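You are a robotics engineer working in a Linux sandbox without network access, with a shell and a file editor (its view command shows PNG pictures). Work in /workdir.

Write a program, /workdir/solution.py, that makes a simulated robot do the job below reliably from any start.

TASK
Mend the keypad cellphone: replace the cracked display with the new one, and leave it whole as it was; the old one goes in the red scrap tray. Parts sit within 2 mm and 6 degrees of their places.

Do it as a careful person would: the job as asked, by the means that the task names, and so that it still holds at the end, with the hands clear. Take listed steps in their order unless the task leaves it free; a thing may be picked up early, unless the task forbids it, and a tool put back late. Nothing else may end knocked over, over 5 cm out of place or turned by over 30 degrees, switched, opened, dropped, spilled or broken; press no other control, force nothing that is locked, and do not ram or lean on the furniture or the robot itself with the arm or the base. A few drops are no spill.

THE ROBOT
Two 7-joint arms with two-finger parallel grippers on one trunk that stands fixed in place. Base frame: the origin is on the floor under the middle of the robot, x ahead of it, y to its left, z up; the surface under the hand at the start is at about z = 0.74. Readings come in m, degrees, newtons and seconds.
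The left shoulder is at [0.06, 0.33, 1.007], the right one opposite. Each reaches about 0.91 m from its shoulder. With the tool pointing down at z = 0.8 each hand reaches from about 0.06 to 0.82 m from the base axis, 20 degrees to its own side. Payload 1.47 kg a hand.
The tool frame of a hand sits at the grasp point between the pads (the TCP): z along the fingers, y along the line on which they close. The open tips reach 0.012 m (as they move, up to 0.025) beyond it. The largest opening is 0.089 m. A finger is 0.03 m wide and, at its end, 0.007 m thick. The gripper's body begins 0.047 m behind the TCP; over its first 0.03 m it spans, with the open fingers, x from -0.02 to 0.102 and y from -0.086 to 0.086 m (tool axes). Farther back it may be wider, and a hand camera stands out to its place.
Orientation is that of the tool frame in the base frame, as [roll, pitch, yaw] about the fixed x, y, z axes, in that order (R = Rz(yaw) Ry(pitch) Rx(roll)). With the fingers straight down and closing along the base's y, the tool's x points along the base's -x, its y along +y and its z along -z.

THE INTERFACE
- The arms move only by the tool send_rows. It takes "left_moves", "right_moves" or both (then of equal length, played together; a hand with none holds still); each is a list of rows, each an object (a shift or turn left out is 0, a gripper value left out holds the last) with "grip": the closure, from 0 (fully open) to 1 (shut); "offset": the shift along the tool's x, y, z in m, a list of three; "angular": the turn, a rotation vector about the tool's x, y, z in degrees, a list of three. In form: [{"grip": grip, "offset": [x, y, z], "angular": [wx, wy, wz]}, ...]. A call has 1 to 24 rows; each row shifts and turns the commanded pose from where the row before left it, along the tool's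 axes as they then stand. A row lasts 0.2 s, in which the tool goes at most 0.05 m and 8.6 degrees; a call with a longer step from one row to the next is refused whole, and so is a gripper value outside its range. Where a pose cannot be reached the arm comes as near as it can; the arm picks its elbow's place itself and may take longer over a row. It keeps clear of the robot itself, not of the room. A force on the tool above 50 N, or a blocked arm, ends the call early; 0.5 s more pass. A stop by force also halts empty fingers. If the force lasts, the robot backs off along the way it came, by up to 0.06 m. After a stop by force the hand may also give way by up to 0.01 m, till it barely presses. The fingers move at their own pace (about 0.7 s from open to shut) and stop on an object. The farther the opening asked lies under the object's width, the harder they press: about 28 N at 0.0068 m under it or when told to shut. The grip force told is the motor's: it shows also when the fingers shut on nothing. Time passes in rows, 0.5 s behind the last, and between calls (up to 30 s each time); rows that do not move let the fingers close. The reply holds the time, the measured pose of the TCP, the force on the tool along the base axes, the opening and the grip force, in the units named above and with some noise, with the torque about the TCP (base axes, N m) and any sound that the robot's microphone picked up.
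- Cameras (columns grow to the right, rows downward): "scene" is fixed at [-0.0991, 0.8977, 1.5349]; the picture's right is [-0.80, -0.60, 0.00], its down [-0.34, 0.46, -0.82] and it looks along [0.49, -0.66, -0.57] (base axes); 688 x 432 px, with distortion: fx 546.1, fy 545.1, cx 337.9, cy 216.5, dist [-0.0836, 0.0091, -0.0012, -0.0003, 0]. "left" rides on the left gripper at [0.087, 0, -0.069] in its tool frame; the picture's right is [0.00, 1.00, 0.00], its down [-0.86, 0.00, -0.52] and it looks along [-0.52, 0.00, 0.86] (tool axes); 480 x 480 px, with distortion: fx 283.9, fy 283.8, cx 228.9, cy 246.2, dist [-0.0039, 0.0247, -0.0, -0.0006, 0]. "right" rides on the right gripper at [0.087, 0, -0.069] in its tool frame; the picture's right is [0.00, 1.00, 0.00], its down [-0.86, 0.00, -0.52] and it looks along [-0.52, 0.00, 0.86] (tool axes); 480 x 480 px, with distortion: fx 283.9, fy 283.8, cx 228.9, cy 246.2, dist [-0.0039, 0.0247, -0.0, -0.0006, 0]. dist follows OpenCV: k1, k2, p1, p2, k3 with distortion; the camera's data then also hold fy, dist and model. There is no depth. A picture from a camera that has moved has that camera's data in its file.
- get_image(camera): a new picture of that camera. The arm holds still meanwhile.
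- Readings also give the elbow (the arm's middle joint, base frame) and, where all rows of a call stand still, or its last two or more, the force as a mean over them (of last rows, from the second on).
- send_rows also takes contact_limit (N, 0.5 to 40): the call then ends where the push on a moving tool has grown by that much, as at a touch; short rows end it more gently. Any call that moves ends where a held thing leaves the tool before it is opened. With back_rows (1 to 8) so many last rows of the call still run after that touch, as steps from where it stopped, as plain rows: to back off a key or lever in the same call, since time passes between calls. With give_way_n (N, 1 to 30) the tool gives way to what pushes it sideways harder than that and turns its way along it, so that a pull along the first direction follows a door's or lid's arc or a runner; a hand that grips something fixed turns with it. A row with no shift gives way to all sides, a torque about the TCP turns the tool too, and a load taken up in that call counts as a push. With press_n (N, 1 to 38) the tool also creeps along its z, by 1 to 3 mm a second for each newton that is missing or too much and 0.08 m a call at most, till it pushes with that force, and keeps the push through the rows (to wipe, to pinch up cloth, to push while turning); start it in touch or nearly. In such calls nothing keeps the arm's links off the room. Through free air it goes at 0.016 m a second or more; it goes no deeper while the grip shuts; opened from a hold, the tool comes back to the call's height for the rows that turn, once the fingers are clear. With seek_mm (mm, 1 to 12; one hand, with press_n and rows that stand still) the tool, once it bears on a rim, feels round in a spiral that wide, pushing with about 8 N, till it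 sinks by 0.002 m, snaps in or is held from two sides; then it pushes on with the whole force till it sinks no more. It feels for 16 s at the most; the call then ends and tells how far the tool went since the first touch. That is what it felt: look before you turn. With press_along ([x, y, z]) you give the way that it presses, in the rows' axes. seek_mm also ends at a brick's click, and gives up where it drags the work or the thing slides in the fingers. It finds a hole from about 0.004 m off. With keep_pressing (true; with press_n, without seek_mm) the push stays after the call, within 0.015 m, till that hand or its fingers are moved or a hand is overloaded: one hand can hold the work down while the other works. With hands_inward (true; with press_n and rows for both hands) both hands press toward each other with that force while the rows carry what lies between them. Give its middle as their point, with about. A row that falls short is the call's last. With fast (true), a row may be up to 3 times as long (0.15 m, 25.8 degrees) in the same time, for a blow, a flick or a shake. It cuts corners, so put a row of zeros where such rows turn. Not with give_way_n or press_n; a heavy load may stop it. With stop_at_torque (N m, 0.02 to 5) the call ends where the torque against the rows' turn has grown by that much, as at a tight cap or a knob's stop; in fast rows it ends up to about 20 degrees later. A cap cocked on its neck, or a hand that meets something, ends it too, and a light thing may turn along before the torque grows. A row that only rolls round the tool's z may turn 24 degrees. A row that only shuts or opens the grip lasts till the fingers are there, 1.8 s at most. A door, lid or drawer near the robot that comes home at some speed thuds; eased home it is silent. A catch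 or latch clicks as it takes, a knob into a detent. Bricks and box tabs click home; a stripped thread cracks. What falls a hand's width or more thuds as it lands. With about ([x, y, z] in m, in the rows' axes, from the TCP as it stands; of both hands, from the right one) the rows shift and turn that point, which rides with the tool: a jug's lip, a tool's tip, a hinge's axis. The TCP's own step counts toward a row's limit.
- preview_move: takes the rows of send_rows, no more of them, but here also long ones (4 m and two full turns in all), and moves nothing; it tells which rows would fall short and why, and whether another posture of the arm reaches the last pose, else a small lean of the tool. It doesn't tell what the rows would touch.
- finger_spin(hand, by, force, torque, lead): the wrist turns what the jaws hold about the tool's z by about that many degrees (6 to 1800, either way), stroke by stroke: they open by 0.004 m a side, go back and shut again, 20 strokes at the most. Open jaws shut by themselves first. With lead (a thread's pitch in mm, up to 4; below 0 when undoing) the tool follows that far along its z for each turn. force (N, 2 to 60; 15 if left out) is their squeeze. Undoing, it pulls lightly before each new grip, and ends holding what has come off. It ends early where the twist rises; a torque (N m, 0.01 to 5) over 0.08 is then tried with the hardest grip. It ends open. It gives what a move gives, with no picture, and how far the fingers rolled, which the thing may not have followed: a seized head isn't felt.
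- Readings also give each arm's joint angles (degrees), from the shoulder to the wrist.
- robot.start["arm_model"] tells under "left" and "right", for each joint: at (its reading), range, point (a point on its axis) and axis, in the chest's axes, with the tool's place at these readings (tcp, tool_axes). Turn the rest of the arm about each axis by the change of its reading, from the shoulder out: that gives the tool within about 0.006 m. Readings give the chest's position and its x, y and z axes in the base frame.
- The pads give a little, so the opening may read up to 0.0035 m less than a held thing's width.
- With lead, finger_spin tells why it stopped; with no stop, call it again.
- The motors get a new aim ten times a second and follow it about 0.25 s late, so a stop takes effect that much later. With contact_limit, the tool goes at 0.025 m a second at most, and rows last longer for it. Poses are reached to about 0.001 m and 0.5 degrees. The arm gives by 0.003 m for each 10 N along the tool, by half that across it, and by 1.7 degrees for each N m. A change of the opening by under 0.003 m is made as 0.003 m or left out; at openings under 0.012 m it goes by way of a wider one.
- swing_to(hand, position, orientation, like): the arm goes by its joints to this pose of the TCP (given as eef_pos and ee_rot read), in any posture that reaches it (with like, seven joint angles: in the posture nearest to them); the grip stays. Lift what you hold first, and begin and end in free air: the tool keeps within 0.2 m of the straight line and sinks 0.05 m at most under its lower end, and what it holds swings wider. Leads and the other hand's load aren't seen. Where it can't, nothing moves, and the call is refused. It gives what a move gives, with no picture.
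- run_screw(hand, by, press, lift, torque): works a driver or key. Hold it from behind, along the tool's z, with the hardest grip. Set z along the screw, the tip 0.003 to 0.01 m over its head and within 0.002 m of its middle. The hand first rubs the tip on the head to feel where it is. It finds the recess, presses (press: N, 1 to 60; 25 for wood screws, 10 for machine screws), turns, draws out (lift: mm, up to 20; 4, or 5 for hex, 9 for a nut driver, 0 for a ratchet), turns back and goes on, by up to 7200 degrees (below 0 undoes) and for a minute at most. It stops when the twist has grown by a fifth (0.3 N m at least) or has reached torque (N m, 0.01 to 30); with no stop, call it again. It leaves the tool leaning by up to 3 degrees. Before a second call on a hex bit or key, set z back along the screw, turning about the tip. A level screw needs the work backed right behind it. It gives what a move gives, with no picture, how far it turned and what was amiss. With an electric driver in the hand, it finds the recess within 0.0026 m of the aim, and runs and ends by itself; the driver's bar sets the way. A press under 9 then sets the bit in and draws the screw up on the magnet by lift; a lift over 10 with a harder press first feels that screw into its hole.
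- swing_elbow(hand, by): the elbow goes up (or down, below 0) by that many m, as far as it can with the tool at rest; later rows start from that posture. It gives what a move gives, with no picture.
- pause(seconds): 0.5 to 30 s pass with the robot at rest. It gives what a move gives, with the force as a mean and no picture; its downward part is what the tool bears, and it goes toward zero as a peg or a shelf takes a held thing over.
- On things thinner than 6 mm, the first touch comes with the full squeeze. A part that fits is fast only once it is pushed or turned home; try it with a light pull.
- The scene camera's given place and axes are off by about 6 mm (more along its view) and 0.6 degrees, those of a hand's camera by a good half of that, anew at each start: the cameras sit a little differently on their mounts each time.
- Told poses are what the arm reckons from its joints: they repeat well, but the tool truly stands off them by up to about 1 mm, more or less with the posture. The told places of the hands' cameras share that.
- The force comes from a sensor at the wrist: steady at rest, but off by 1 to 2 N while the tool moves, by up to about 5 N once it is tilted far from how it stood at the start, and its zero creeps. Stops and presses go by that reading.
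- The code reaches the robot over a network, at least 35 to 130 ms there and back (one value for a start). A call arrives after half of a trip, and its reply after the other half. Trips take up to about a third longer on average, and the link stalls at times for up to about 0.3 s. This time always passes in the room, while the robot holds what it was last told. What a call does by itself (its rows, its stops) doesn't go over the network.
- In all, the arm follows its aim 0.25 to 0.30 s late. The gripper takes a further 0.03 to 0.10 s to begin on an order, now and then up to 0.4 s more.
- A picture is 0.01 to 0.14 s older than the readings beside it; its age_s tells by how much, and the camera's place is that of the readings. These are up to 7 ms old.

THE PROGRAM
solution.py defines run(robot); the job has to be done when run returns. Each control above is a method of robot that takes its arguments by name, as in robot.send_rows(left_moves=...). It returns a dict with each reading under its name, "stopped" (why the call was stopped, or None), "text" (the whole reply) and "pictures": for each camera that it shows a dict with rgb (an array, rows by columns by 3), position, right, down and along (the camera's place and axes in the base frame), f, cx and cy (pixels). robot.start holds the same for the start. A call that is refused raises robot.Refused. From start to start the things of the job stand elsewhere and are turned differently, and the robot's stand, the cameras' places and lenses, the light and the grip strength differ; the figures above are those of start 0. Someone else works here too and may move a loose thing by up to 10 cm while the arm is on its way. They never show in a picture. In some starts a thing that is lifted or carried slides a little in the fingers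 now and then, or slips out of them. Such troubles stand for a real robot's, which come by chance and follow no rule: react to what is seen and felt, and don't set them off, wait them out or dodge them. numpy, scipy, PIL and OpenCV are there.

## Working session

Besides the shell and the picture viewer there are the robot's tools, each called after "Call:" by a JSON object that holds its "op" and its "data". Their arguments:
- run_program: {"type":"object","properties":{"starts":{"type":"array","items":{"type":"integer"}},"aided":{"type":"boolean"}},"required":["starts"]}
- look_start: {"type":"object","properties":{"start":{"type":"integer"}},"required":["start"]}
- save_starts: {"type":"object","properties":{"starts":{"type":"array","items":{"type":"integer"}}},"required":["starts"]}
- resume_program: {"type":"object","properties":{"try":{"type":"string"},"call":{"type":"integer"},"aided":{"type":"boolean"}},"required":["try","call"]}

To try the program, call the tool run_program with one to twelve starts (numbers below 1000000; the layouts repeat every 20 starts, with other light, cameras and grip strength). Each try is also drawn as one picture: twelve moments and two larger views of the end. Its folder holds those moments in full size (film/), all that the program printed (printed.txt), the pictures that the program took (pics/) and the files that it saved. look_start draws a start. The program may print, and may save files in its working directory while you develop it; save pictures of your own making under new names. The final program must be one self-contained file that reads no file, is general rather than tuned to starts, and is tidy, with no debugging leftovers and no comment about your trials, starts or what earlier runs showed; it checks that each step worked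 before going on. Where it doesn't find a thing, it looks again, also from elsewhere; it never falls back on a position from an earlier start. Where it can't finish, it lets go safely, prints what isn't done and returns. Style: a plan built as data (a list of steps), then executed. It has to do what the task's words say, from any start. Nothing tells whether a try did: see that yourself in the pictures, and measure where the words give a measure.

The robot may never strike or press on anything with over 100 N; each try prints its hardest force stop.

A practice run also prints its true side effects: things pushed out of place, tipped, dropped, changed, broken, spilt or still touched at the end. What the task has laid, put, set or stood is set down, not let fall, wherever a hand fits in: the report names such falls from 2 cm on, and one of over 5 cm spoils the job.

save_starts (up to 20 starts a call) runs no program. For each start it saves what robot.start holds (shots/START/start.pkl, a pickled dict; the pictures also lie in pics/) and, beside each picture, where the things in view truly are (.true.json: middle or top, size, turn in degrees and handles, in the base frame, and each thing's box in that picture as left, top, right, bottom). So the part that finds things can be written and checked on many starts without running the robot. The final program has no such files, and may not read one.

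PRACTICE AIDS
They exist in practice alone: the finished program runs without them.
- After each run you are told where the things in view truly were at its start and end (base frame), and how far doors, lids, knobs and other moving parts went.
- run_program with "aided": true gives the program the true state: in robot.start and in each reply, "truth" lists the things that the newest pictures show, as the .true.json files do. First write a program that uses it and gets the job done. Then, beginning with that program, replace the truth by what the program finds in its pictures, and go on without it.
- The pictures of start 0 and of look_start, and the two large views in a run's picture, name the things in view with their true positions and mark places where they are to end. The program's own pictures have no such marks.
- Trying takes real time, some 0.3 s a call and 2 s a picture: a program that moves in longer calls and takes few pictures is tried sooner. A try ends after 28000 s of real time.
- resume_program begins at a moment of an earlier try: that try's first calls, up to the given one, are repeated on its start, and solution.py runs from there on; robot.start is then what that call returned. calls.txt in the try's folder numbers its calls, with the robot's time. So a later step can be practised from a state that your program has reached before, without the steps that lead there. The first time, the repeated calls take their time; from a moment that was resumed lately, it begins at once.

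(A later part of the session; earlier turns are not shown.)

```bash
cd /workdir && wc -l main.py && sed -n 1,420p main.py
```

```text
1313 main.py
"""Replace the cracked display of a keypad cellphone.

One hand does the work. Its camera is calibrated on the phone's keypad, and every part is found
by fitting a model of its edges to pictures. The place where each part sat in the phone is noted
before it is taken out, and the parts go back to those places. PLAN, at the end, lists the steps.
"""
from collections import deque
from contextlib import suppress
from dataclasses import dataclass, replace
from itertools import product
from typing import NamedTuple

import cv2
import numpy as np
from scipy.ndimage import gaussian_filter1d
from scipy.optimize import least_squares
from scipy.spatial.transform import Rotation

MM = 0.001
DEG = np.pi / 180
UP = np.array([0.0, 0.0, 1.0])


class Setback(Exception):
    """A step did not work this time."""


# ---------------------------------------------------------------- poses (4 x 4 matrices)

def turn(vector):
    return cv2.Rodrigues(np.asarray(vector, float))[0]


def turn_vector(rotation):
    return Rotation.from_matrix(rotation).as_rotvec()


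def frame(rotation, position=(0, 0, 0)):
    pose = np.eye(4)
    pose[:3, :3], pose[:3, 3] = rotation, position
    return pose


def level(x, y, z, yaw=0.0):
    return frame(turn(UP * yaw), [x, y, z])


def nudge(six):
    return frame(turn(six[3:]), six[:3])


def shifted(pose, by):
    return frame(pose[:3, :3], pose[:3, 3] + by)


def at_height(pose, z):
    return shifted(pose, UP * (z - pose[2, 3]))


def apply(pose, points):
    return points @ pose[:3, :3].T + pose[:3, 3]


def heading(pose):
    return np.arctan2(pose[1, 0], pose[0, 0])


def tilt(pose):
    return np.arccos(min(abs(pose[2, 2]), 1.0))


def levelled(pose):
    return level(*pose[:3, 3], heading(pose))


def upright(pose):
    return levelled(pose) if tilt(pose) < 3 * DEG else pose


def wrap(angle, period=2 * np.pi):
    return (angle + period / 2) % period - period / 2


def distance(a, b):
    """Between two poses, seen from above."""
    return np.linalg.norm(a[:2, 3] - b[:2, 3])


def agree(a, b, gap, angle):
    between = np.linalg.inv(a) @ b
    return abs(between[:3, 3]).max() < gap and np.linalg.norm(turn_vector(between[:3, :3])) < angle


# ---------------------------------------------------------------- the parts

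BRIGHT = np.array([1.0, 1.0, 1.0]) / 3
WARM = np.array([0.5, 0.5, 0.0])
BLUE = np.array([-1.0, 0.0, 1.0])
RED = np.array([1.0, -1.0, 0.0])
ANY = np.zeros(3)
EDGE = np.dtype([("at", float, 3), ("out", float, 3), ("colour", float, 3), ("outline", bool)])


def box(x, y, length, width, colour, outline=False, corner=1.5, gap=2.0, z=0.0):
    """Points on the edges of a rectangle on a part's top (mm); colour is inside minus outside."""
    points = []
    for nx, ny in ((1, 0), (-1, 0), (0, 1), (0, -1)):
        span = max((width if nx else length) / 2 - corner, 0.5)
        for t in np.linspace(-span, span, int(2 * span / gap) + 2):
            at = np.array([x + nx * length / 2 - ny * t, y + ny * width / 2 + nx * t, z]) * MM
            points.append((at, (nx, ny, 0), colour, outline))
    return np.array(points, EDGE)


@dataclass(eq=False)
class Part:
    """A part's frame lies in the middle of its top, with x toward the phone's keypad end."""
    name: str
    length: float
    width: float
    height: float
    features: list              # groups of edge points, each of which has to be seen
    look_from: float            # where along x the camera stands for a close look
    grip_x: float = 0.0         # where the fingertips take it
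    grip_depth: float = 0.0     # of the fingertips under the top
    pitch: float = 0.0          # of the hand that holds it
    period: float = 2 * np.pi   # the turn after which it looks the same
    shiny: bool = False         # its edges may also show the other way round
    echoes: tuple = ()          # shifts (x, y in mm) after which most of its edges match again

    def __post_init__(self):
        self.edges = np.concatenate(self.features)
        self.group = np.concatenate([np.full(len(f), i) for i, f in enumerate(self.features)])
        self.front, self.faces = self, [self]

    def with_back(self, features, period):
        """Add the same part face down; it is taken by one half, so that the other hand has room."""
        back = replace(self, features=features, period=period, grip_x=0.018, pitch=0.0)
        back.front = self
        self.faces.append(back)
        return self


KEYS = np.concatenate([box(5.59 + 9.2 * i, 12.4 * j, 7.87, 11.36, WARM, corner=2.2, gap=4)
                       for i in range(5) for j in (-1, 0, 1) if i or not j])
SHEATH = box(0, 0, 111.4, 46.7, BLUE, outline=True, corner=10, gap=4)
WINDOW = box(-26, 0, 35.5, 29.5, -BLUE, z=-5.5)
RIM = box(0, 0, 46.1, 39.1, BRIGHT, outline=True, corner=2.5)
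TAB = box(18.35, 0, 3.0, 19.75, -BLUE, corner=1.0, gap=1.5)
BEZEL = box(0, 0, 40.1, 33.1, BRIGHT, outline=True)
GLASS = box(-0.85, 0, 34.5, 28.5, -BRIGHT)

# A display lies between low ribs. With the hand pitched, a corner of each finger dips between them.
DISPLAY = dict(length=0.040, width=0.033, height=0.0036, look_from=0.01, grip_x=-0.007,
               grip_depth=0.0032, pitch=14 * DEG)
OLD = Part("cracked display", features=[TAB, BEZEL], **DISPLAY).with_back([BEZEL], np.pi)
NEW = Part("new display", features=[TAB, np.concatenate([BEZEL, GLASS])],
           **DISPLAY).with_back([BEZEL], np.pi)
COVER = Part("cover", 0.112, 0.047, 0.007, [KEYS, SHEATH], look_from=0.055, grip_depth=0.0055,
             echoes=((9.2, 0), (0, 12.4))).with_back([WINDOW, SHEATH], 2 * np.pi)
RETAINER = Part("retainer", 0.046, 0.039, 0.0042, [RIM, box(0, 0, 37, 30, ANY)], look_from=0.025,
                grip_depth=0.0034, period=np.pi, shiny=True, echoes=((4.5, 0), (0, 4.5))
                ).with_back([RIM, box(0, 0, 37, 30, ANY, z=-3.6)], np.pi)
TRAY = Part("scrap tray", 0.095, 0.120, 0.0228, [box(0, 0, 95, 120, RED, True, corner=9, gap=4)],
            look_from=0.0, pitch=OLD.pitch, period=np.pi)

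# The holder, the phone's shell and its catches as blocks: x, y, length, width and height (mm).
BLOCKS = ((0, 0, 180, 71, 8), (0, 0, 178, 30, 31), (0, 0, 114, 48, 33),
          (28, 24, 30, 10, 35.5), (28, -24, 30, 10, 35.5), (56, 0, 10, 16, 35.5))
TABLE_ABOUT = 0.74
# Heights over the table.
PAD, TRAY_FLOOR, SHELL, COVER_TOP, CARRY = 0.013, 0.004, 0.033, 0.040, 0.046
DISPLAY_X = -0.026              # the display's middle in the cover's frame


# ---------------------------------------------------------------- seeing

# How far a guessed pose may be off: x, y, z and the turns about them.
LYING = (5 * MM, 5 * MM, 0.15 * MM, 0, 0, 5 * DEG)
STANDING = (5 * MM, 5 * MM, 2 * MM, 0, 0, 5 * DEG)
ANYHOW = (5 * MM, 5 * MM, 5 * MM, 8 * DEG, 8 * DEG, 5 * DEG)
HELD = (2 * MM, 1 * MM, 0.1 * MM, 0.1 * DEG, 0.2 * DEG, 1 * DEG)
SLID = (5 * MM, 1 * MM, 4 * MM, 0.5 * DEG, 8 * DEG, 1 * DEG)
MATCH = 0.62                    # the share of a part's edges that a picture has to show
SURE = 0.88                     # with this share there is no need to look further
DOUBT = 0.12                    # by so much an unusual pose has to match better than the usual one


class View:
    """A picture and its camera; mount is the correction to the camera's told place."""

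    def __init__(self, picture, mount=np.zeros(6)):
        self.rgb = np.asarray(picture["rgb"], np.float32)
        axes = np.column_stack([picture[k] for k in ("right", "down", "along")])
        self.told = frame(Rotation.from_matrix(axes).as_matrix(), picture["position"])
        self.focal = np.array([picture["f"], picture.get("fy", picture["f"])])
        self.centre = np.array([picture["cx"], picture["cy"]])
        self.distortion = np.asarray(picture.get("dist", np.zeros(5)), float)
        self.remount(mount)

    def remount(self, mount):
        self.pose = self.told @ nudge(mount)
        self.inverse = np.linalg.inv(self.pose)

    def project(self, points):
        q = apply(self.inverse, points)
        x, y = (np.clip(q[..., i] / np.maximum(q[..., 2], MM), -1.5, 1.5) for i in (0, 1))
        k1, k2, p1, p2, k3 = self.distortion
        r2 = x * x + y * y
        k = 1 + r2 * (k1 + r2 * (k2 + r2 * k3))
        return self.centre + self.focal * np.stack(
            [x * k + 2 * p1 * x * y + p2 * (r2 + 2 * x * x),
             y * k + p1 * (r2 + 2 * y * y) + 2 * p2 * x * y], -1)

    def cast(self, points, z):
        """Where the camera's rays through these points meet a level plane."""
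        rays = points - self.pose[:3, 3]
        return self.pose[:2, 3] + rays[:, :2] * (z - self.pose[2, 3]) / rays[:, 2:]

    def shows(self, pixels):
        return ((pixels > 2) & (pixels < np.array(self.rgb.shape[1::-1]) - 3)).all(-1)

    def sample(self, pixels):
        p = pixels.astype(np.float32)
        return cv2.remap(self.rgb, p[..., 0], p[..., 1], cv2.INTER_CUBIC,
                         borderMode=cv2.BORDER_REPLICATE)

    def rectify(self, plane, half_x, half_y, step=MM):
        """The picture laid on a plane (columns along its x, rows along its y), and what it covers."""
        x, y = np.meshgrid(*(np.arange(-round(h / step), round(h / step) + 1) * step
                             for h in (half_x, half_y)))
        pixels = self.project(apply(plane, np.stack([x, y, 0 * x], -1)))
        return self.sample(pixels), self.shows(pixels)


class Sighting:
    """The edges that a view shows within some pixels' reach of a part's, at a supposed pose."""

    def __init__(self, view, part, pose, reach):
        self.view, self.edges = view, part.edges
        at, out = apply(pose, self.edges["at"]), self.edges["out"] @ pose[:3, :3].T
        pixel = view.project(at)
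        along = view.project(at + 1e-4 * np.cross(pose[:3, 2], out)) - pixel
        along /= np.linalg.norm(along, axis=1, keepdims=True) + 1e-12
        across = along[:, ::-1] * [1, -1]
        across *= np.sign(np.sum(across * (view.project(at + 1e-4 * out) - pixel), 1))[:, None]

        steps = np.arange(-reach - 1.5, reach + 1.51, 0.25)
        line = pixel[:, None] + steps[None, :, None] * across[:, None]
        colour = sum(view.sample(line + k * along[:, None]) for k in (-1.2, 0, 1.2)) / 3
        slope = -4 * gaussian_filter1d(colour, 2.0, axis=1, order=1)
        signed = np.einsum("isc,ic->is", slope, self.edges["colour"])
        response = np.linalg.norm(slope, axis=2) / np.sqrt(3) if part.shiny else signed
        left, middle, right, steps = response[:, :-2], response[:, 1:-1], response[:, 2:], steps[1:-1]
        peak = (middle >= left) & (middle > right) & (abs(steps) <= reach)
        merit = peak * np.sqrt(np.maximum(middle, 0)) * np.exp(-0.5 * (steps / reach) ** 2)
        best = np.arange(len(at)), merit.argmax(1)
        a, b, c = left[best], middle[best], right[best]
        shift = steps[best[1]] + 0.125 * np.clip((a - c) / np.minimum(a - 2 * b + c, -1e-6), -1, 1)

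        # Where the camera sees a part's side, the outline in the picture is not that of its top.
        to_camera = view.pose[:3, 3] - at
        facing = np.sum(out * to_camera, 1) / np.linalg.norm(to_camera, axis=1)
        self.expected = ~(self.edges["outline"] & (facing > 0.05))
        self.strength = b * (merit[best] > 0) * view.shows(pixel) * self.expected
        self.weight = np.clip(self.strength / 8, 0, 1)
        self.worth = (self.strength > 2.5) * np.where(signed[:, 1:-1][best] < 0, 0.5, 1.0)
        self.found, self.across = pixel + shift[:, None] * across, across

    def misfit(self, pose):
        pixel = self.view.project(apply(pose, self.edges["at"]))
        return np.sum((pixel - self.found) * self.across, 1)


def fit(views, part, guess, spread, reaches=(5, 3, 2, 1.2)):
    """A part's pose that fits the views, and the share of its edges that match there."""
    free = np.flatnonzero(spread)
    prior = 1 / np.asarray(spread, float)[free] ** 2
    change = np.zeros(6)
    for reach in reaches:
        sightings = [Sighting(v, part, guess @ nudge(change), reach) for v in views]
        trust = np.concatenate([s.weight for s in sightings]) ** 2
        for _ in range(3):
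            error, *beside = (np.concatenate([s.misfit(guess @ nudge(six)) for s in sightings])
                              for six in [change, *(change + 1e-5 * np.eye(6)[free])])
            slope = (np.array(beside) - error) / 1e-5
            weighted = slope * trust / (1 + (3 * error / reach) ** 2)
            change[free] -= np.linalg.solve(weighted @ slope.T + np.diag(prior),
                                            weighted @ error + prior * change[free])
    pose = guess @ nudge(change)
    matched = np.array([(abs(s.misfit(pose)) < 0.8) * s.worth for s in sightings])
    expected = np.array([s.expected for s in sightings])
    shares = [matched[:, part.group == g].sum() / max(expected[:, part.group == g].sum(), 1)
              for g in range(len(part.features))]
    return pose, np.prod(shares) ** (1 / len(shares))


def rough_matches(view, part, centre, radius, rotations, count=3):
    """Poses round a point, at its height, where the picture has edges like the part's."""
    margin = int(np.hypot(part.length, part.width) * 0.7 / MM)
    size = 2 * int(radius / MM) + 1
    half = (size // 2 + margin) * MM
    image, valid = view.rectify(level(*centre), half, half)
    image = cv2.GaussianBlur(image, (0, 0), 0.7)
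    slopes = [cv2.Sobel(image, cv2.CV_32F, *d, scale=1 / 8) * valid[..., None] for d in ((1, 0), (0, 1))]
    edges, group = part.edges[::2], part.group[::2]
    colours, kinds = np.unique(edges["colour"], axis=0, return_inverse=True)
    fields = []
    for colour in colours:
        gx, gy = (s @ np.float32(colour if colour.any() else BRIGHT) for s in slopes)
        norm = np.hypot(gx, gy) + 1e-6
        fields.append((gx / norm, gy / norm, np.minimum(norm / 4, 1), colour.any()))
    weights = np.float32(1 / np.bincount(group)[group] / len(part.features))

    best, best_turn = np.zeros((size, size), np.float32), np.zeros((size, size), int)
    for number, rotation in enumerate(rotations):
        at, ahead = (view.cast(apply(frame(rotation, centre), points), centre[2]) - centre[:2]
                     for points in (edges["at"], edges["at"] + MM * np.cross(UP, edges["out"])))
        corners = np.clip(np.round(at / MM).astype(int) + margin, 0, 2 * margin)
        responses, score = {}, np.zeros_like(best)
        for out, along, (x, y), kind, weight in zip(edges["out"], ahead - at, corners, kinds.ravel(), weights):
            key = (kind, *out)
            if key not in responses:
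                gx, gy, strength, signed = fields[kind]
                along = np.float32(along / np.linalg.norm(along))
                cosine = gy * along[0] - gx * along[1]
                responses[key] = strength * np.clip(5 * (cosine if signed else abs(cosine)) - 4, 0, 1)
            score += weight * responses[key][y:y + size, x:x + size]
        best_turn[score > best] = number
        best = np.maximum(best, score)

    poses = []
    for _ in range(count):
        _, score, _, (x, y) = cv2.minMaxLoc(best)
        if score > 0.25:
            offset = np.array([x - size // 2, y - size // 2, 0]) * MM
            poses.append(frame(rotations[best_turn[y, x]], centre + offset))
        cv2.circle(best, (x, y), 6, 0, -1)
    return poses


def looks_cracked(view, pose):
    """Whether much of a display's glass shows fine, sharp detail."""
    image, _ = view.rectify(pose @ level(-0.00085, 0, 0), 0.014, 0.011, 0.5 * MM)
    grey = np.log(np.maximum(image.mean(2), 0) + 30)
    detail = cv2.GaussianBlur(grey, (0, 0), 1.2) - cv2.GaussianBlur(grey, (0, 0), 3.0)
    return np.mean(abs(detail) > 0.025) > 0.33


def looks_blank(view, pose):
    """Whether a display shows its plain back."""
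    image, _ = view.rectify(pose, 0.017, 0.0135)
    return np.std(np.log(np.maximum(image, 0) + 20)) < 0.07


def looks_steel(view, pose):
    """Whether the retainer's rim is grey all round."""
    rim = np.concatenate([box(0, 0, 41.5 + k, 34.5 + k, ANY, corner=3)["at"] for k in (-2, 0, 2)])
    colour = np.log(np.maximum(view.sample(view.project(apply(pose, rim))[None])[0], 0) + 20)
    tint = colour - colour.mean(1, keepdims=True)
    usual = np.median(tint, 0)
    return (np.ptp(usual) < 0.35 and np.percentile(np.ptp(tint - usual, axis=1), 90) < 0.13
            and np.ptp(np.percentile(colour.mean(1), [15, 85])) < 1.05)


def looks_right(views, part, pose):
    """Tell apart things whose edges are alike."""
    if part in (OLD, NEW):
        return (np.mean([looks_cracked(view, pose) for view in views]) > 0.5) == (part is OLD)
    test = {OLD: looks_blank, NEW: looks_blank, RETAINER: looks_steel}.get(part.front)
    return test is None or any(test(view, pose) for view in views)


def fit_lying(views, part, guess, floors):
    """Fit a part as lying level on the nearest of these heights or, if clearly better, anyhow."""
    top = min((floor + part.height for floor in floors), key=lambda z: abs(z - guess[2, 3]))
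    pose, share = fit(views, part, at_height(levelled(guess), top), STANDING if part is TRAY else LYING)
    if share < 1 - DOUBT and part is not TRAY:
        other, other_share = fit(views, part, guess, ANYHOW)
        if other_share - DOUBT > share:
            return other, other_share - DOUBT
    return pose, share


class Find(NamedTuple):
    face: Part
    pose: np.ndarray
    share: float
    views: list


def fit_near(views, part, guess, floors):
    return Find(part, *fit_lying(views, part, guess, floors), views)


def improved(find, floors):
    """A fit moved on for as long as it matches better an echo's shift or, leaning, a nudge away."""
    steps = [(x * MM, y * MM, 0, 0, 0, 0) for x, y in find.face.echoes]
    if len(find.views) > 1:
        steps += list(np.diag([2 * MM, 2 * MM, 3 * MM, 8 * DEG, 8 * DEG, 6 * DEG]))
    for _ in range(2 if len(find.views) == 1 else 4):
        guesses = [find.pose @ nudge(sign * np.array(step)) for step in steps for sign in (1, -1)]
        best = max([find] + [fit_near(find.views, find.face, guess, floors) for guess in guesses],
                   key=lambda f: f.share)
        if best is find:
            break
        find = best
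    return find


def leaning(view, part, near, radius, floor, yaws):
    """Guesses for a part that stands with an edge or a corner on the floor and leans on something."""
    for (x, y), angle in product(((1, 0), (0, 1), (0.7, 0.7), (0.7, -0.7)), np.array([16, 32, 56]) * DEG):
        rise = (x * part.width + abs(y) * part.length) / 2 * np.sin(angle) + part.height * np.cos(angle)
        if rise < COVER_TOP:
            rotations = [turn(UP * yaw) @ turn([x * a, y * a, 0]) for yaw in yaws for a in (angle, -angle)]
            yield from rough_matches(view, part, np.array([*near[:2, 3], floor + rise]), radius, rotations)


def search(views, part, near, radius, floors, turned=np.pi):
```

```bash
cd /workdir && sed -n 420,860p main.py
```

```text
def search(views, part, near, radius, floors, turned=np.pi):
    """The finds, the best first, of a part round a pose, turned from it so far at most.

    Several views also tell how a part leans, so then it is looked for leaning, too.
    """
    step = 0.003 / max(part.length, part.width)
    steps = int(np.ceil(min(turned, part.period / 2) / step))
    yaws = heading(near) + step * np.arange(-steps, steps + 1)
    guesses = [guess for floor in floors for guess in rough_matches(
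        views[0], part, np.array([*near[:2, 3], floor + part.height]), radius, [turn(UP * y) for y in yaws])]
    fits = [fit_near(views, part, guess, floors) for guess in guesses]
    worth_improving = MATCH - DOUBT
    if len(views) > 1 and not any(f.share > SURE and looks_right(views, part, f.pose) for f in fits):
        guesses = [guess for view in views[:2] for guess in leaning(view, part, near, radius, floors[0], yaws)]
        fits += [fit_near(views, part, guess, floors) for guess in [near, *guesses]]
        worth_improving = MATCH / 2
    fits = [improved(f, floors) for f in sorted(fits, key=lambda f: -f.share)[:4] if f.share > worth_improving]
    finds = []
    for find in sorted(fits, key=lambda f: -f.share):
        if (find.share >= MATCH and all(distance(find.pose, f.pose) > 0.015 for f in finds)
                and looks_right(views, part, find.pose)):
            off = heading(find.pose) - heading(near)
            finds.append(find._replace(pose=find.pose @ level(0, 0, 0, wrap(off, part.period) - off)))
    return finds


def calibrate(sightings, cover):
    """The camera's mount and the cover's pose, at its given height, that fit all sightings of it."""
    top = cover[2, 3]

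    def misfit(u):
        for sighting in sightings:
            sighting.view.remount(u[:6])
        return np.concatenate([u[:3] / 0.003, u[3:6] / 0.006] + [
            s.misfit(level(u[6], u[7], top, u[8])) * s.weight for s in sightings])

    first = [0] * 6 + [*cover[:2, 3], heading(cover)]
    solved = least_squares(misfit, first, x_scale=MM, loss="soft_l1", f_scale=0.5)
    if np.median(abs(solved.fun)) > 0.5:
        raise Setback("the pictures of the phone don't agree")
    return solved.x[:6], level(solved.x[6], solved.x[7], top, solved.x[8])


class TableMap:
    """Which cells round a level pose on the table are bare in a view."""
    CELL, REACH = 2 * MM, 0.3

    def __init__(self, view, plane):
        self.view, self.plane = view, plane
        image, valid = view.rectify(plane, self.REACH, self.REACH, self.CELL)
        image = np.log(np.maximum(cv2.GaussianBlur(image, (0, 0), 0.8), 0) + 20)
        rough = np.hypot(*(cv2.Sobel(image, cv2.CV_32F, *d, scale=1 / 8) for d in ((1, 0), (0, 1)))).max(2)
        smooth = valid & (rough < 0.035)
        near = np.hypot(*(np.indices(smooth.shape) * self.CELL - self.REACH)) < 0.13
        off = image - np.median(image[smooth & near], 0)
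        like_table = smooth & (abs(off.mean(2)) < 0.5) & (np.ptp(off, axis=2) < 0.1)
        _, patches = cv2.connectedComponents(like_table.astype(np.uint8), connectivity=4)
        table = patches == np.bincount(patches[like_table & near], minlength=1).argmax()
        self.bare = cv2.medianBlur((table & like_table).astype(np.uint8), 3)

    def leave_out(self, part, pose):
        """Count the cells that a part and its shadow hide as bare."""
        outline = apply(pose, box(0, 0, part.length / MM + 14, part.width / MM + 14, ANY)["at"])
        hidden = np.concatenate([outline[:, :2], self.view.cast(outline, self.plane[2, 3])])
        cells = ((hidden - self.plane[:2, 3]) @ self.plane[:2, :2] + self.REACH) / self.CELL
        cv2.fillConvexPoly(self.bare, cv2.convexHull(np.round(cells).astype(np.int32)), 1)

    def spots(self, length, width):
        """The points with a bare rectangle of this size about them."""
        window = np.ones([2 * int(side / 2 / self.CELL) + 1 for side in (width, length)], np.uint8)
        y, x = np.argwhere(cv2.erode(self.bare, window, borderValue=0)).T * self.CELL - self.REACH
        return apply(self.plane, np.column_stack([x, y, 0 * x]))


# ---------------------------------------------------------------- the arm

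FULL_OPENING = 0.0888
FINGER_HALF_WIDTH = 0.015
PLAY = 0.009                    # by so much the fingers open wider than a part
FINGERS_DOWN = frame(np.diag([1.0, -1.0, -1.0]))
WRIST_BEHIND_TCP = 0.28
WRIST_NEAR, WRIST_FAR = 0.19, 0.70      # from the shoulder, seen from above
ELBOW_LOW = 1.1                 # many moves can wind an arm up, till its elbow sinks under this


def finger_length(opening):
    """How far the fingertips reach beyond the TCP."""
    return np.interp(opening, [0, 0.0181, 0.0329, 0.0389, 0.0466, 0.0581, 0.0707, 0.0888],
                     [0.0248, 0.0254, 0.0248, 0.0243, 0.0234, 0.0214, 0.0186, 0.0124])


def grip_on(part):
    """The tool's pose in the frame of a part that it holds."""
    tips = level(part.grip_x, 0, -part.grip_depth)
    if part.pitch:
        tips = tips @ frame(turn([0, -part.pitch, 0])) @ level(FINGER_HALF_WIDTH, 0, 0)
    return tips @ level(0, 0, finger_length(part.width)) @ FINGERS_DOWN


def hand_outline(span, play):
    """Points on the undersides of the fingers and of the camera's bracket, in the tool's frame."""
    profile = np.array([(0, 0), (7.3, 0), (10.5, 18), (13.2, 29), (16, 40), (25, 58)]) * MM
    fingers = [(x, side * ((span + play) / 2 + out), finger_length(span) - back) for out, back in profile
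               for x in np.linspace(-1, 1, 7) * FINGER_HALF_WIDTH for side in (1, -1)]
    return np.array(fingers + [(x, y, -0.047) for x in (0.06, 0.08, 0.102) for y in (-0.025, 0, 0.025)])


class Arm:
    """One arm: pose is where the tool is, aim where it was last told to be."""

    def __init__(self, robot, hand):
        self.robot, self.hand = robot, hand
        self.side = 1 if hand == "left" else -1
        self.shoulder = level(0.06, 0.33 * self.side, 1.007)
        self.mount = np.zeros(6)
        self.clicked = False
        model = robot.start["arm_model"][hand]
        self.roll_sense = np.sign(np.dot(model["axis"][-1], model["tool_axes"][2]))
        self.roll_limit = model["range"][-1][1] * DEG
        self.note(robot.start)
        self.home = self.aim = self.pose
        self.camera = np.linalg.inv(self.pose) @ View(robot.start["pictures"][hand]).told

    def note(self, reply):
        rotation = Rotation.from_euler("xyz", reply[self.hand + "_ee_rot"], degrees=True)
        self.pose = frame(rotation.as_matrix(), reply[self.hand + "_eef_pos"])
        self.force = np.array(reply[self.hand + "_contact_force"], float)
        self.opening = reply[self.hand + "_grip_width"]
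        self.roll = self.roll_sense * reply[self.hand + "_joint angles"][-1] * DEG
        self.elbow = reply[self.hand + "_elbow"]
        text = reply.get("text", "")
        self.fell_short = "out of reach" in text
        self.stopped = reply.get("stopped") or ("out of reach" if self.fell_short else None)
        self.lost_hold = "left the tool" in text
        self.clicked |= "heard: snap" in text

    def send(self, rows, **options):
        self.note(self.robot.send_rows(**{self.hand + "_moves": rows}, **options))

    def jaws(self, opening):
        opening = min(opening, FULL_OPENING)
        if abs(opening - self.opening) > MM:
            self.send([{"grip": float(1 - opening / FULL_OPENING)}])

    def look(self):
        view = View(self.robot.get_image(camera=self.hand)["pictures"][self.hand], self.mount)
        self.pose = view.told @ np.linalg.inv(self.camera)
        return view

    def move(self, goal, step=0.03, rest=0, **options):
        """Go straight to a pose, then rest for some rows; False where the robot stopped early."""
        start = self.aim
        shift, spin = goal[:3, 3] - start[:3, 3], turn_vector(start[:3, :3].T @ goal[:3, :3])
        long_way = spin - 2 * np.pi * spin / max(np.linalg.norm(spin), 1e-9)
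        if abs(spin[2]) > 45 * DEG and abs(self.roll + spin[2]) > self.roll_limit > abs(self.roll + long_way[2]):
            spin = long_way
        n = int(np.ceil(max(1, np.linalg.norm(shift) / step, np.linalg.norm(spin) / (7 * DEG))))
        rows = [{"offset": (shift @ start[:3, :3] @ turn(spin * i / n) / n).tolist(),
                 "angular": (spin / n / DEG).tolist()} for i in range(n)]
        rows += [{"offset": [0, 0, 0]}] * rest
        for i in range(0, len(rows), 24):
            self.send(rows[i:i + 24], **options)
            if self.stopped:
                self.aim = self.pose
                if "contact_limit" in options and self.touched():
                    done = (self.pose[:3, 3] - start[:3, 3]) @ shift / (shift @ shift)
                    self.aim = shifted(start, done * shift)
                return False
        self.aim = goal
        return True

    def touched(self):
        return bool(self.stopped) and not self.lost_hold and not self.fell_short

    def near_aim(self):
        return agree(self.pose, self.aim, 6 * MM, 4 * DEG)

    def settle(self, goal, tolerance=0.4 * MM):
        """Work off what the joints' friction leaves of a move."""
        for _ in range(6):
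            shift = goal[:3, 3] - self.pose[:3, 3]
            spin = turn_vector(self.pose[:3, :3].T @ goal[:3, :3])
            if max(abs(shift).max(), 0.03 * abs(spin).max()) < tolerance:
                return
            if not self.move(frame(self.aim[:3, :3] @ turn(0.6 * spin), self.aim[:3, 3] + 0.6 * shift)):
                return
            self.aim = goal

    def feel(self, goal, step=MM, limit=2.0):
        """Sink toward a pose till something is touched (True)."""
        if self.aim[2, 3] - goal[2, 3] < 0.1 * MM:
            return False
        self.move(goal, step, contact_limit=limit)
        return self.touched()

    def feel_down(self, z):
        return self.feel(at_height(self.aim, z))

    def press(self, limit):
        """Push straight down, harder and harder till a catch clicks or the limit is met; ease off."""
        start, idle = self.aim, self.force.copy()
        # Under load the hand tends away from its shoulder, so the aim leads toward it.
        inward = (self.shoulder[:2, 3] - start[:2, 3]) / distance(self.shoulder, start)
        while not self.clicked and self.force[2] - idle[2] < limit and self.aim[2, 3] > start[2, 3] - 0.03:
            across = 0.0002 * self.force[:2] + 0.0007 * inward
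            if not self.move(shifted(self.aim, [*across, -2 * MM]), MM):
                break
        self.move(frame(start[:3, :3], self.pose[:3, 3]), 3 * MM)

    def unwind(self):
        """Go back to the pose and the posture of the start, with the elbow high."""
        start = self.robot.start
        for goal in (at_height(self.aim, self.home[2, 3]), self.home):
            self.move(goal)
        if self.stopped:
            return
        with suppress(self.robot.Refused):
            self.note(self.robot.swing_to(
                hand=self.hand, position=start[self.hand + "_eef_pos"],
                orientation=start[self.hand + "_ee_rot"], like=start[self.hand + "_joint angles"]))
            self.aim = self.pose

    def step_aside(self):
        """Draw back and go out of the other arm's way; whether that worked."""
        aside = level(0.25, 0.55 * self.side, self.aim[2, 3], heading(self.aim)) @ FINGERS_DOWN
        if distance(self.pose, aside) > 0.03:
            if tilt(self.aim) > 45 * DEG:
                self.escape(self.aim @ level(0, 0, -0.06))
            self.move(aside)
        return distance(self.pose, aside) <= 0.03

    def escape(self, goal):
        """A slow move out of a tight place, which goes on after a stop."""
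        if not self.move(goal, 0.01):
            self.move(goal, 0.01)

    def reaches(self, points):
        """Which points the upright hand reaches with ease."""
        out = np.linalg.norm(points[:, :2] - self.shoulder[:2, 3], axis=1)
        return (out > WRIST_NEAR + 0.08) & (out < WRIST_FAR - 0.02)

    def leaned_to_reach(self, tool):
        """The tool's pose, leaned about its fingertips where the wrist would be too near or too far."""
        outward = np.append(tool[:2, 3] - self.shoulder[:2, 3], 0) / distance(tool, self.shoulder)
        tips = level(*(tool @ level(0, 0, finger_length(0)))[:3, 3])
        for angle in sorted(np.arange(-35, 36, 5) * DEG, key=abs):
            leaned = tips @ frame(turn(angle * np.cross(outward, UP))) @ np.linalg.inv(tips) @ tool
            if WRIST_NEAR < distance(leaned @ level(0, 0, -WRIST_BEHIND_TCP), self.shoulder) < WRIST_FAR:
                return leaned
        return tool


# ---------------------------------------------------------------- the job

WORKING_HAND, HELPING_HAND = "left", "right"
# Where the camera stands round a fallen part, along the phone and across it: one set after the other.
STATIONS = (((0.015, 0), (0.01, -0.06), (0.07, -0.01)),
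            ((0.03, -0.04), (0.01, 0.04), (0.06, 0.02)),
            ((0.015, -0.07), (0.06, -0.04), (0.02, -0.015)))


class Grip(NamedTuple):
    tool: np.ndarray            # the tool's pose
    span: float                 # the part's size between the fingers
    play: float = PLAY          # by so much the fingers open wider
    slack: float = 1.5 * MM     # so much higher up they would still hold it

    def way_up(self):
        """The steepest direction in which the fingers pass by the part."""
        up = UP - self.tool[2, 1] * self.tool[:3, 1]
        return up / np.linalg.norm(up)


def usual_grip(part, pose):
    return Grip(upright(pose) @ grip_on(part), part.width)


class Job:
    def __init__(self, robot):
        self.robot = robot
        self.arm, self.other = Arm(robot, WORKING_HAND), Arm(robot, HELPING_HAND)
        self.table = TABLE_ABOUT
        self.phone = None       # the cover's pose on the whole phone
        self.far_side = 1       # the sign of the phone's y that points away from the robot
        self.untouched = set()  # the parts that still sit as they did
        self.fallen = set()     # the parts that may lie anyhow
        self.failed = []        # the grips that have failed since the last good one
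        self.stations = deque(STATIONS)
        self.where = {}         # part: its pose when last seen
        self.seat = {}          # part: its pose in the whole phone
        self.held = None        # the part in the hand
        self.span = None        # its size between the fingers
        self.grasp = None       # its pose in the tool's frame
        self.origin = None      # the tool's pose where it was picked up

    # ---- moving

    def go(self, goal, step=0.03, rest=0):
        """A move through free air."""
        arm = self.arm
        arrived = arm.move(goal, step, rest)
        lagging = arrived and not arm.near_aim()
        if lagging or arm.lost_hold and not self.held:
            arrived = arm.move(goal, step, rest=2)
        self.check_hold()
        if not arrived or not arm.near_aim():
            arm.aim = arm.pose
            raise Setback(f"the hand didn't get where it should ({arm.stopped or 'held back'})")

    def check_hold(self):
        part = self.held
        if part and (self.arm.lost_hold or self.arm.opening < self.span - 4 * MM):
            self.let_go(tidily=False)
            raise Setback(f"the {part.name} slipped out of the fingers")

    def let_go(self, tidily):
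        """Note where the held part is left."""
        face, self.held = self.held, None
        pose = self.arm.pose @ self.grasp
        self.where[face.front] = levelled(pose)
        self.fallen.discard(face.front)
        if not tidily or face is not face.front:
            self.fallen.add(face.front)

    def travel(self, goal):
        """Up, across and down: a part is carried low, an empty hand passes over what stands about."""
        if not self.held and self.arm.elbow[2] < ELBOW_LOW:
            self.arm.unwind()
        start = self.arm.aim
        if self.held:
            clear = self.carry_height()
        else:
            clear = self.table + (0.15 if distance(start, goal) > 0.1 else 0.075)
        height = max(clear, start[2, 3], goal[2, 3])
        stops = [start, goal]
        if self.held is COVER and distance(start, goal) > 0.03:
            # The cover goes end first: should it fall by the holder, both its sides stay free.
            stops[1:1] = [level(*stop[:3, 3], self.crosswise()) @ FINGERS_DOWN for stop in stops]
        for stop in (at_height(stop, height) for stop in stops):
            if not agree(stop, self.arm.aim, MM, 5 * DEG) and not agree(stop, goal, MM, 5 * DEG):
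                self.go(stop, 0.02 if self.held else 0.03)
        self.go(goal, 0.02 if self.held else 0.03, rest=2)

    def crosswise(self):
        """The heading across the phone, away from the robot."""
        return heading(self.phone) + self.far_side * np.pi / 2

    def underhang(self, tool):
        """How far the held part would reach down below the tool in this pose."""
        part = self.held
        underside = box(0, 0, part.length / MM, part.width / MM, ANY, z=-part.height / MM)["at"]
        return tool[2, 3] - apply(tool @ self.grasp, underside)[:, 2].min()

    def carry_height(self):
        return self.table + CARRY + self.underhang(self.arm.aim)

    def camera_over(self, pose, x, pitch, z):
        """The tool's pose at height z whose camera is over a point on the x axis of this pose."""
        spot = levelled(pose) @ level(x, 0, 0)
        tool = at_height(spot @ frame(turn([0, -pitch, 0])) @ FINGERS_DOWN, z)
        offset = (tool[:3, :3] @ self.arm.camera[:3, 3]) * [1, 1, 0]
        return self.arm.leaned_to_reach(shifted(tool, -offset))

    # ---- finding

    def floors(self, part):
        heights = {TRAY: (0,), OLD: (0, TRAY_FLOOR, PAD, SHELL)}.get(part.front, (0, PAD, SHELL))
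        return [self.table + h for h in heights]

    def over_phone(self, pose):
        x, y, _ = apply(np.linalg.inv(self.phone), pose[:3, 3])
        return abs(x) < COVER.length / 2 and abs(y) < COVER.width / 2

    def search(self, views, faces, near, radius, turned=np.pi):
        finds = []
        for face in faces:
            if all(find.share <= SURE for find in finds):
                finds += filter(self.plausible, search(views, face, near, radius, self.floors(face), turned))
        return sorted(finds, key=lambda f: -f.share)

    def plausible(self, find):
        """No part lies inside the table or the phone, and a display in the tray isn't the new one."""
        if find.face.front is NEW and TRAY in self.where and self.in_tray(find.pose):
            return False
        return find.pose[2, 3] > self.table + (SHELL if self.over_phone(find.pose) else 0)

    def look_from(self, tool):
        """A view with the empty hand in this pose; None where that is out of reach."""
        try:
            self.travel(tool)
        except Setback:
            if self.arm.fell_short:
                return None
            raise
        self.arm.jaws(FULL_OPENING)
        return self.arm.look()

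    def close_look(self, part, guess):
        """Find a part that lies face up at the guess or near it."""
        for _ in range(3):
            z = self.carry_height() if self.held else max(guess[2, 3] + 0.055, self.table + 0.08)
            self.travel(self.camera_over(guess, part.look_from, part.pitch, z))
            if not self.held:
                self.arm.jaws(part.width + PLAY)
            views = [self.arm.look()]
            finds = (self.search(views, [part], guess, 0.015, 10 * DEG)
                     or self.search(views, [part], guess, 0.11))
            if not finds:
                break
            if agree(levelled(guess), levelled(finds[0].pose), 0.012, 12 * DEG):
                return finds[0]
            guess = finds[0].pose
        return None

    def look_round(self, part, guess):
        """Find a part that lies anyhow near the guess, in views from three places."""
        for _ in range(2):
            centre, z = level(*guess[:3, 3], heading(self.phone)), self.table + 0.07 + 0.6 * part.length
            stations = [centre @ level(x, y * self.far_side, 0) for x, y in self.stations[0]]
            views = list(filter(None, (self.look_from(self.camera_over(s, 0, 14 * DEG, z)) for s in stations)))
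            finds = views and self.search(views, part.faces, guess, 0.07)
            if not finds:
                self.stations.rotate(-1)
                return None
            if distance(guess, finds[0].pose) < 0.025:
                break
            guess = finds[0].pose
        return finds[0]

    def survey(self, part, near):
        """Look for a part from higher up, from several sides; yields each pose that seems to be it."""
        for x, y, yaw in ((0.09, 0, 0), (0.2, 0, 0), (0.09, -0.1, -25), (0.09, 0.08, 25), (-0.04, 0, 0),
                          (0.2, -0.12, 20), (-0.04, -0.12, -20)):
            centre = level(*near[:3, 3], heading(self.phone)) @ level(x - 0.09, y * self.far_side, 0)
            station = self.camera_over(centre @ level(0, 0, 0, yaw * DEG), 0.09, 0, self.table + 0.2)
            view = self.look_from(station)
            if view:
                finds = self.search([view], part.faces, level(*centre[:3, 3], heading(near)), 0.2)
                yield from (find.pose for find in finds[:3])

    def locate(self, part):
```

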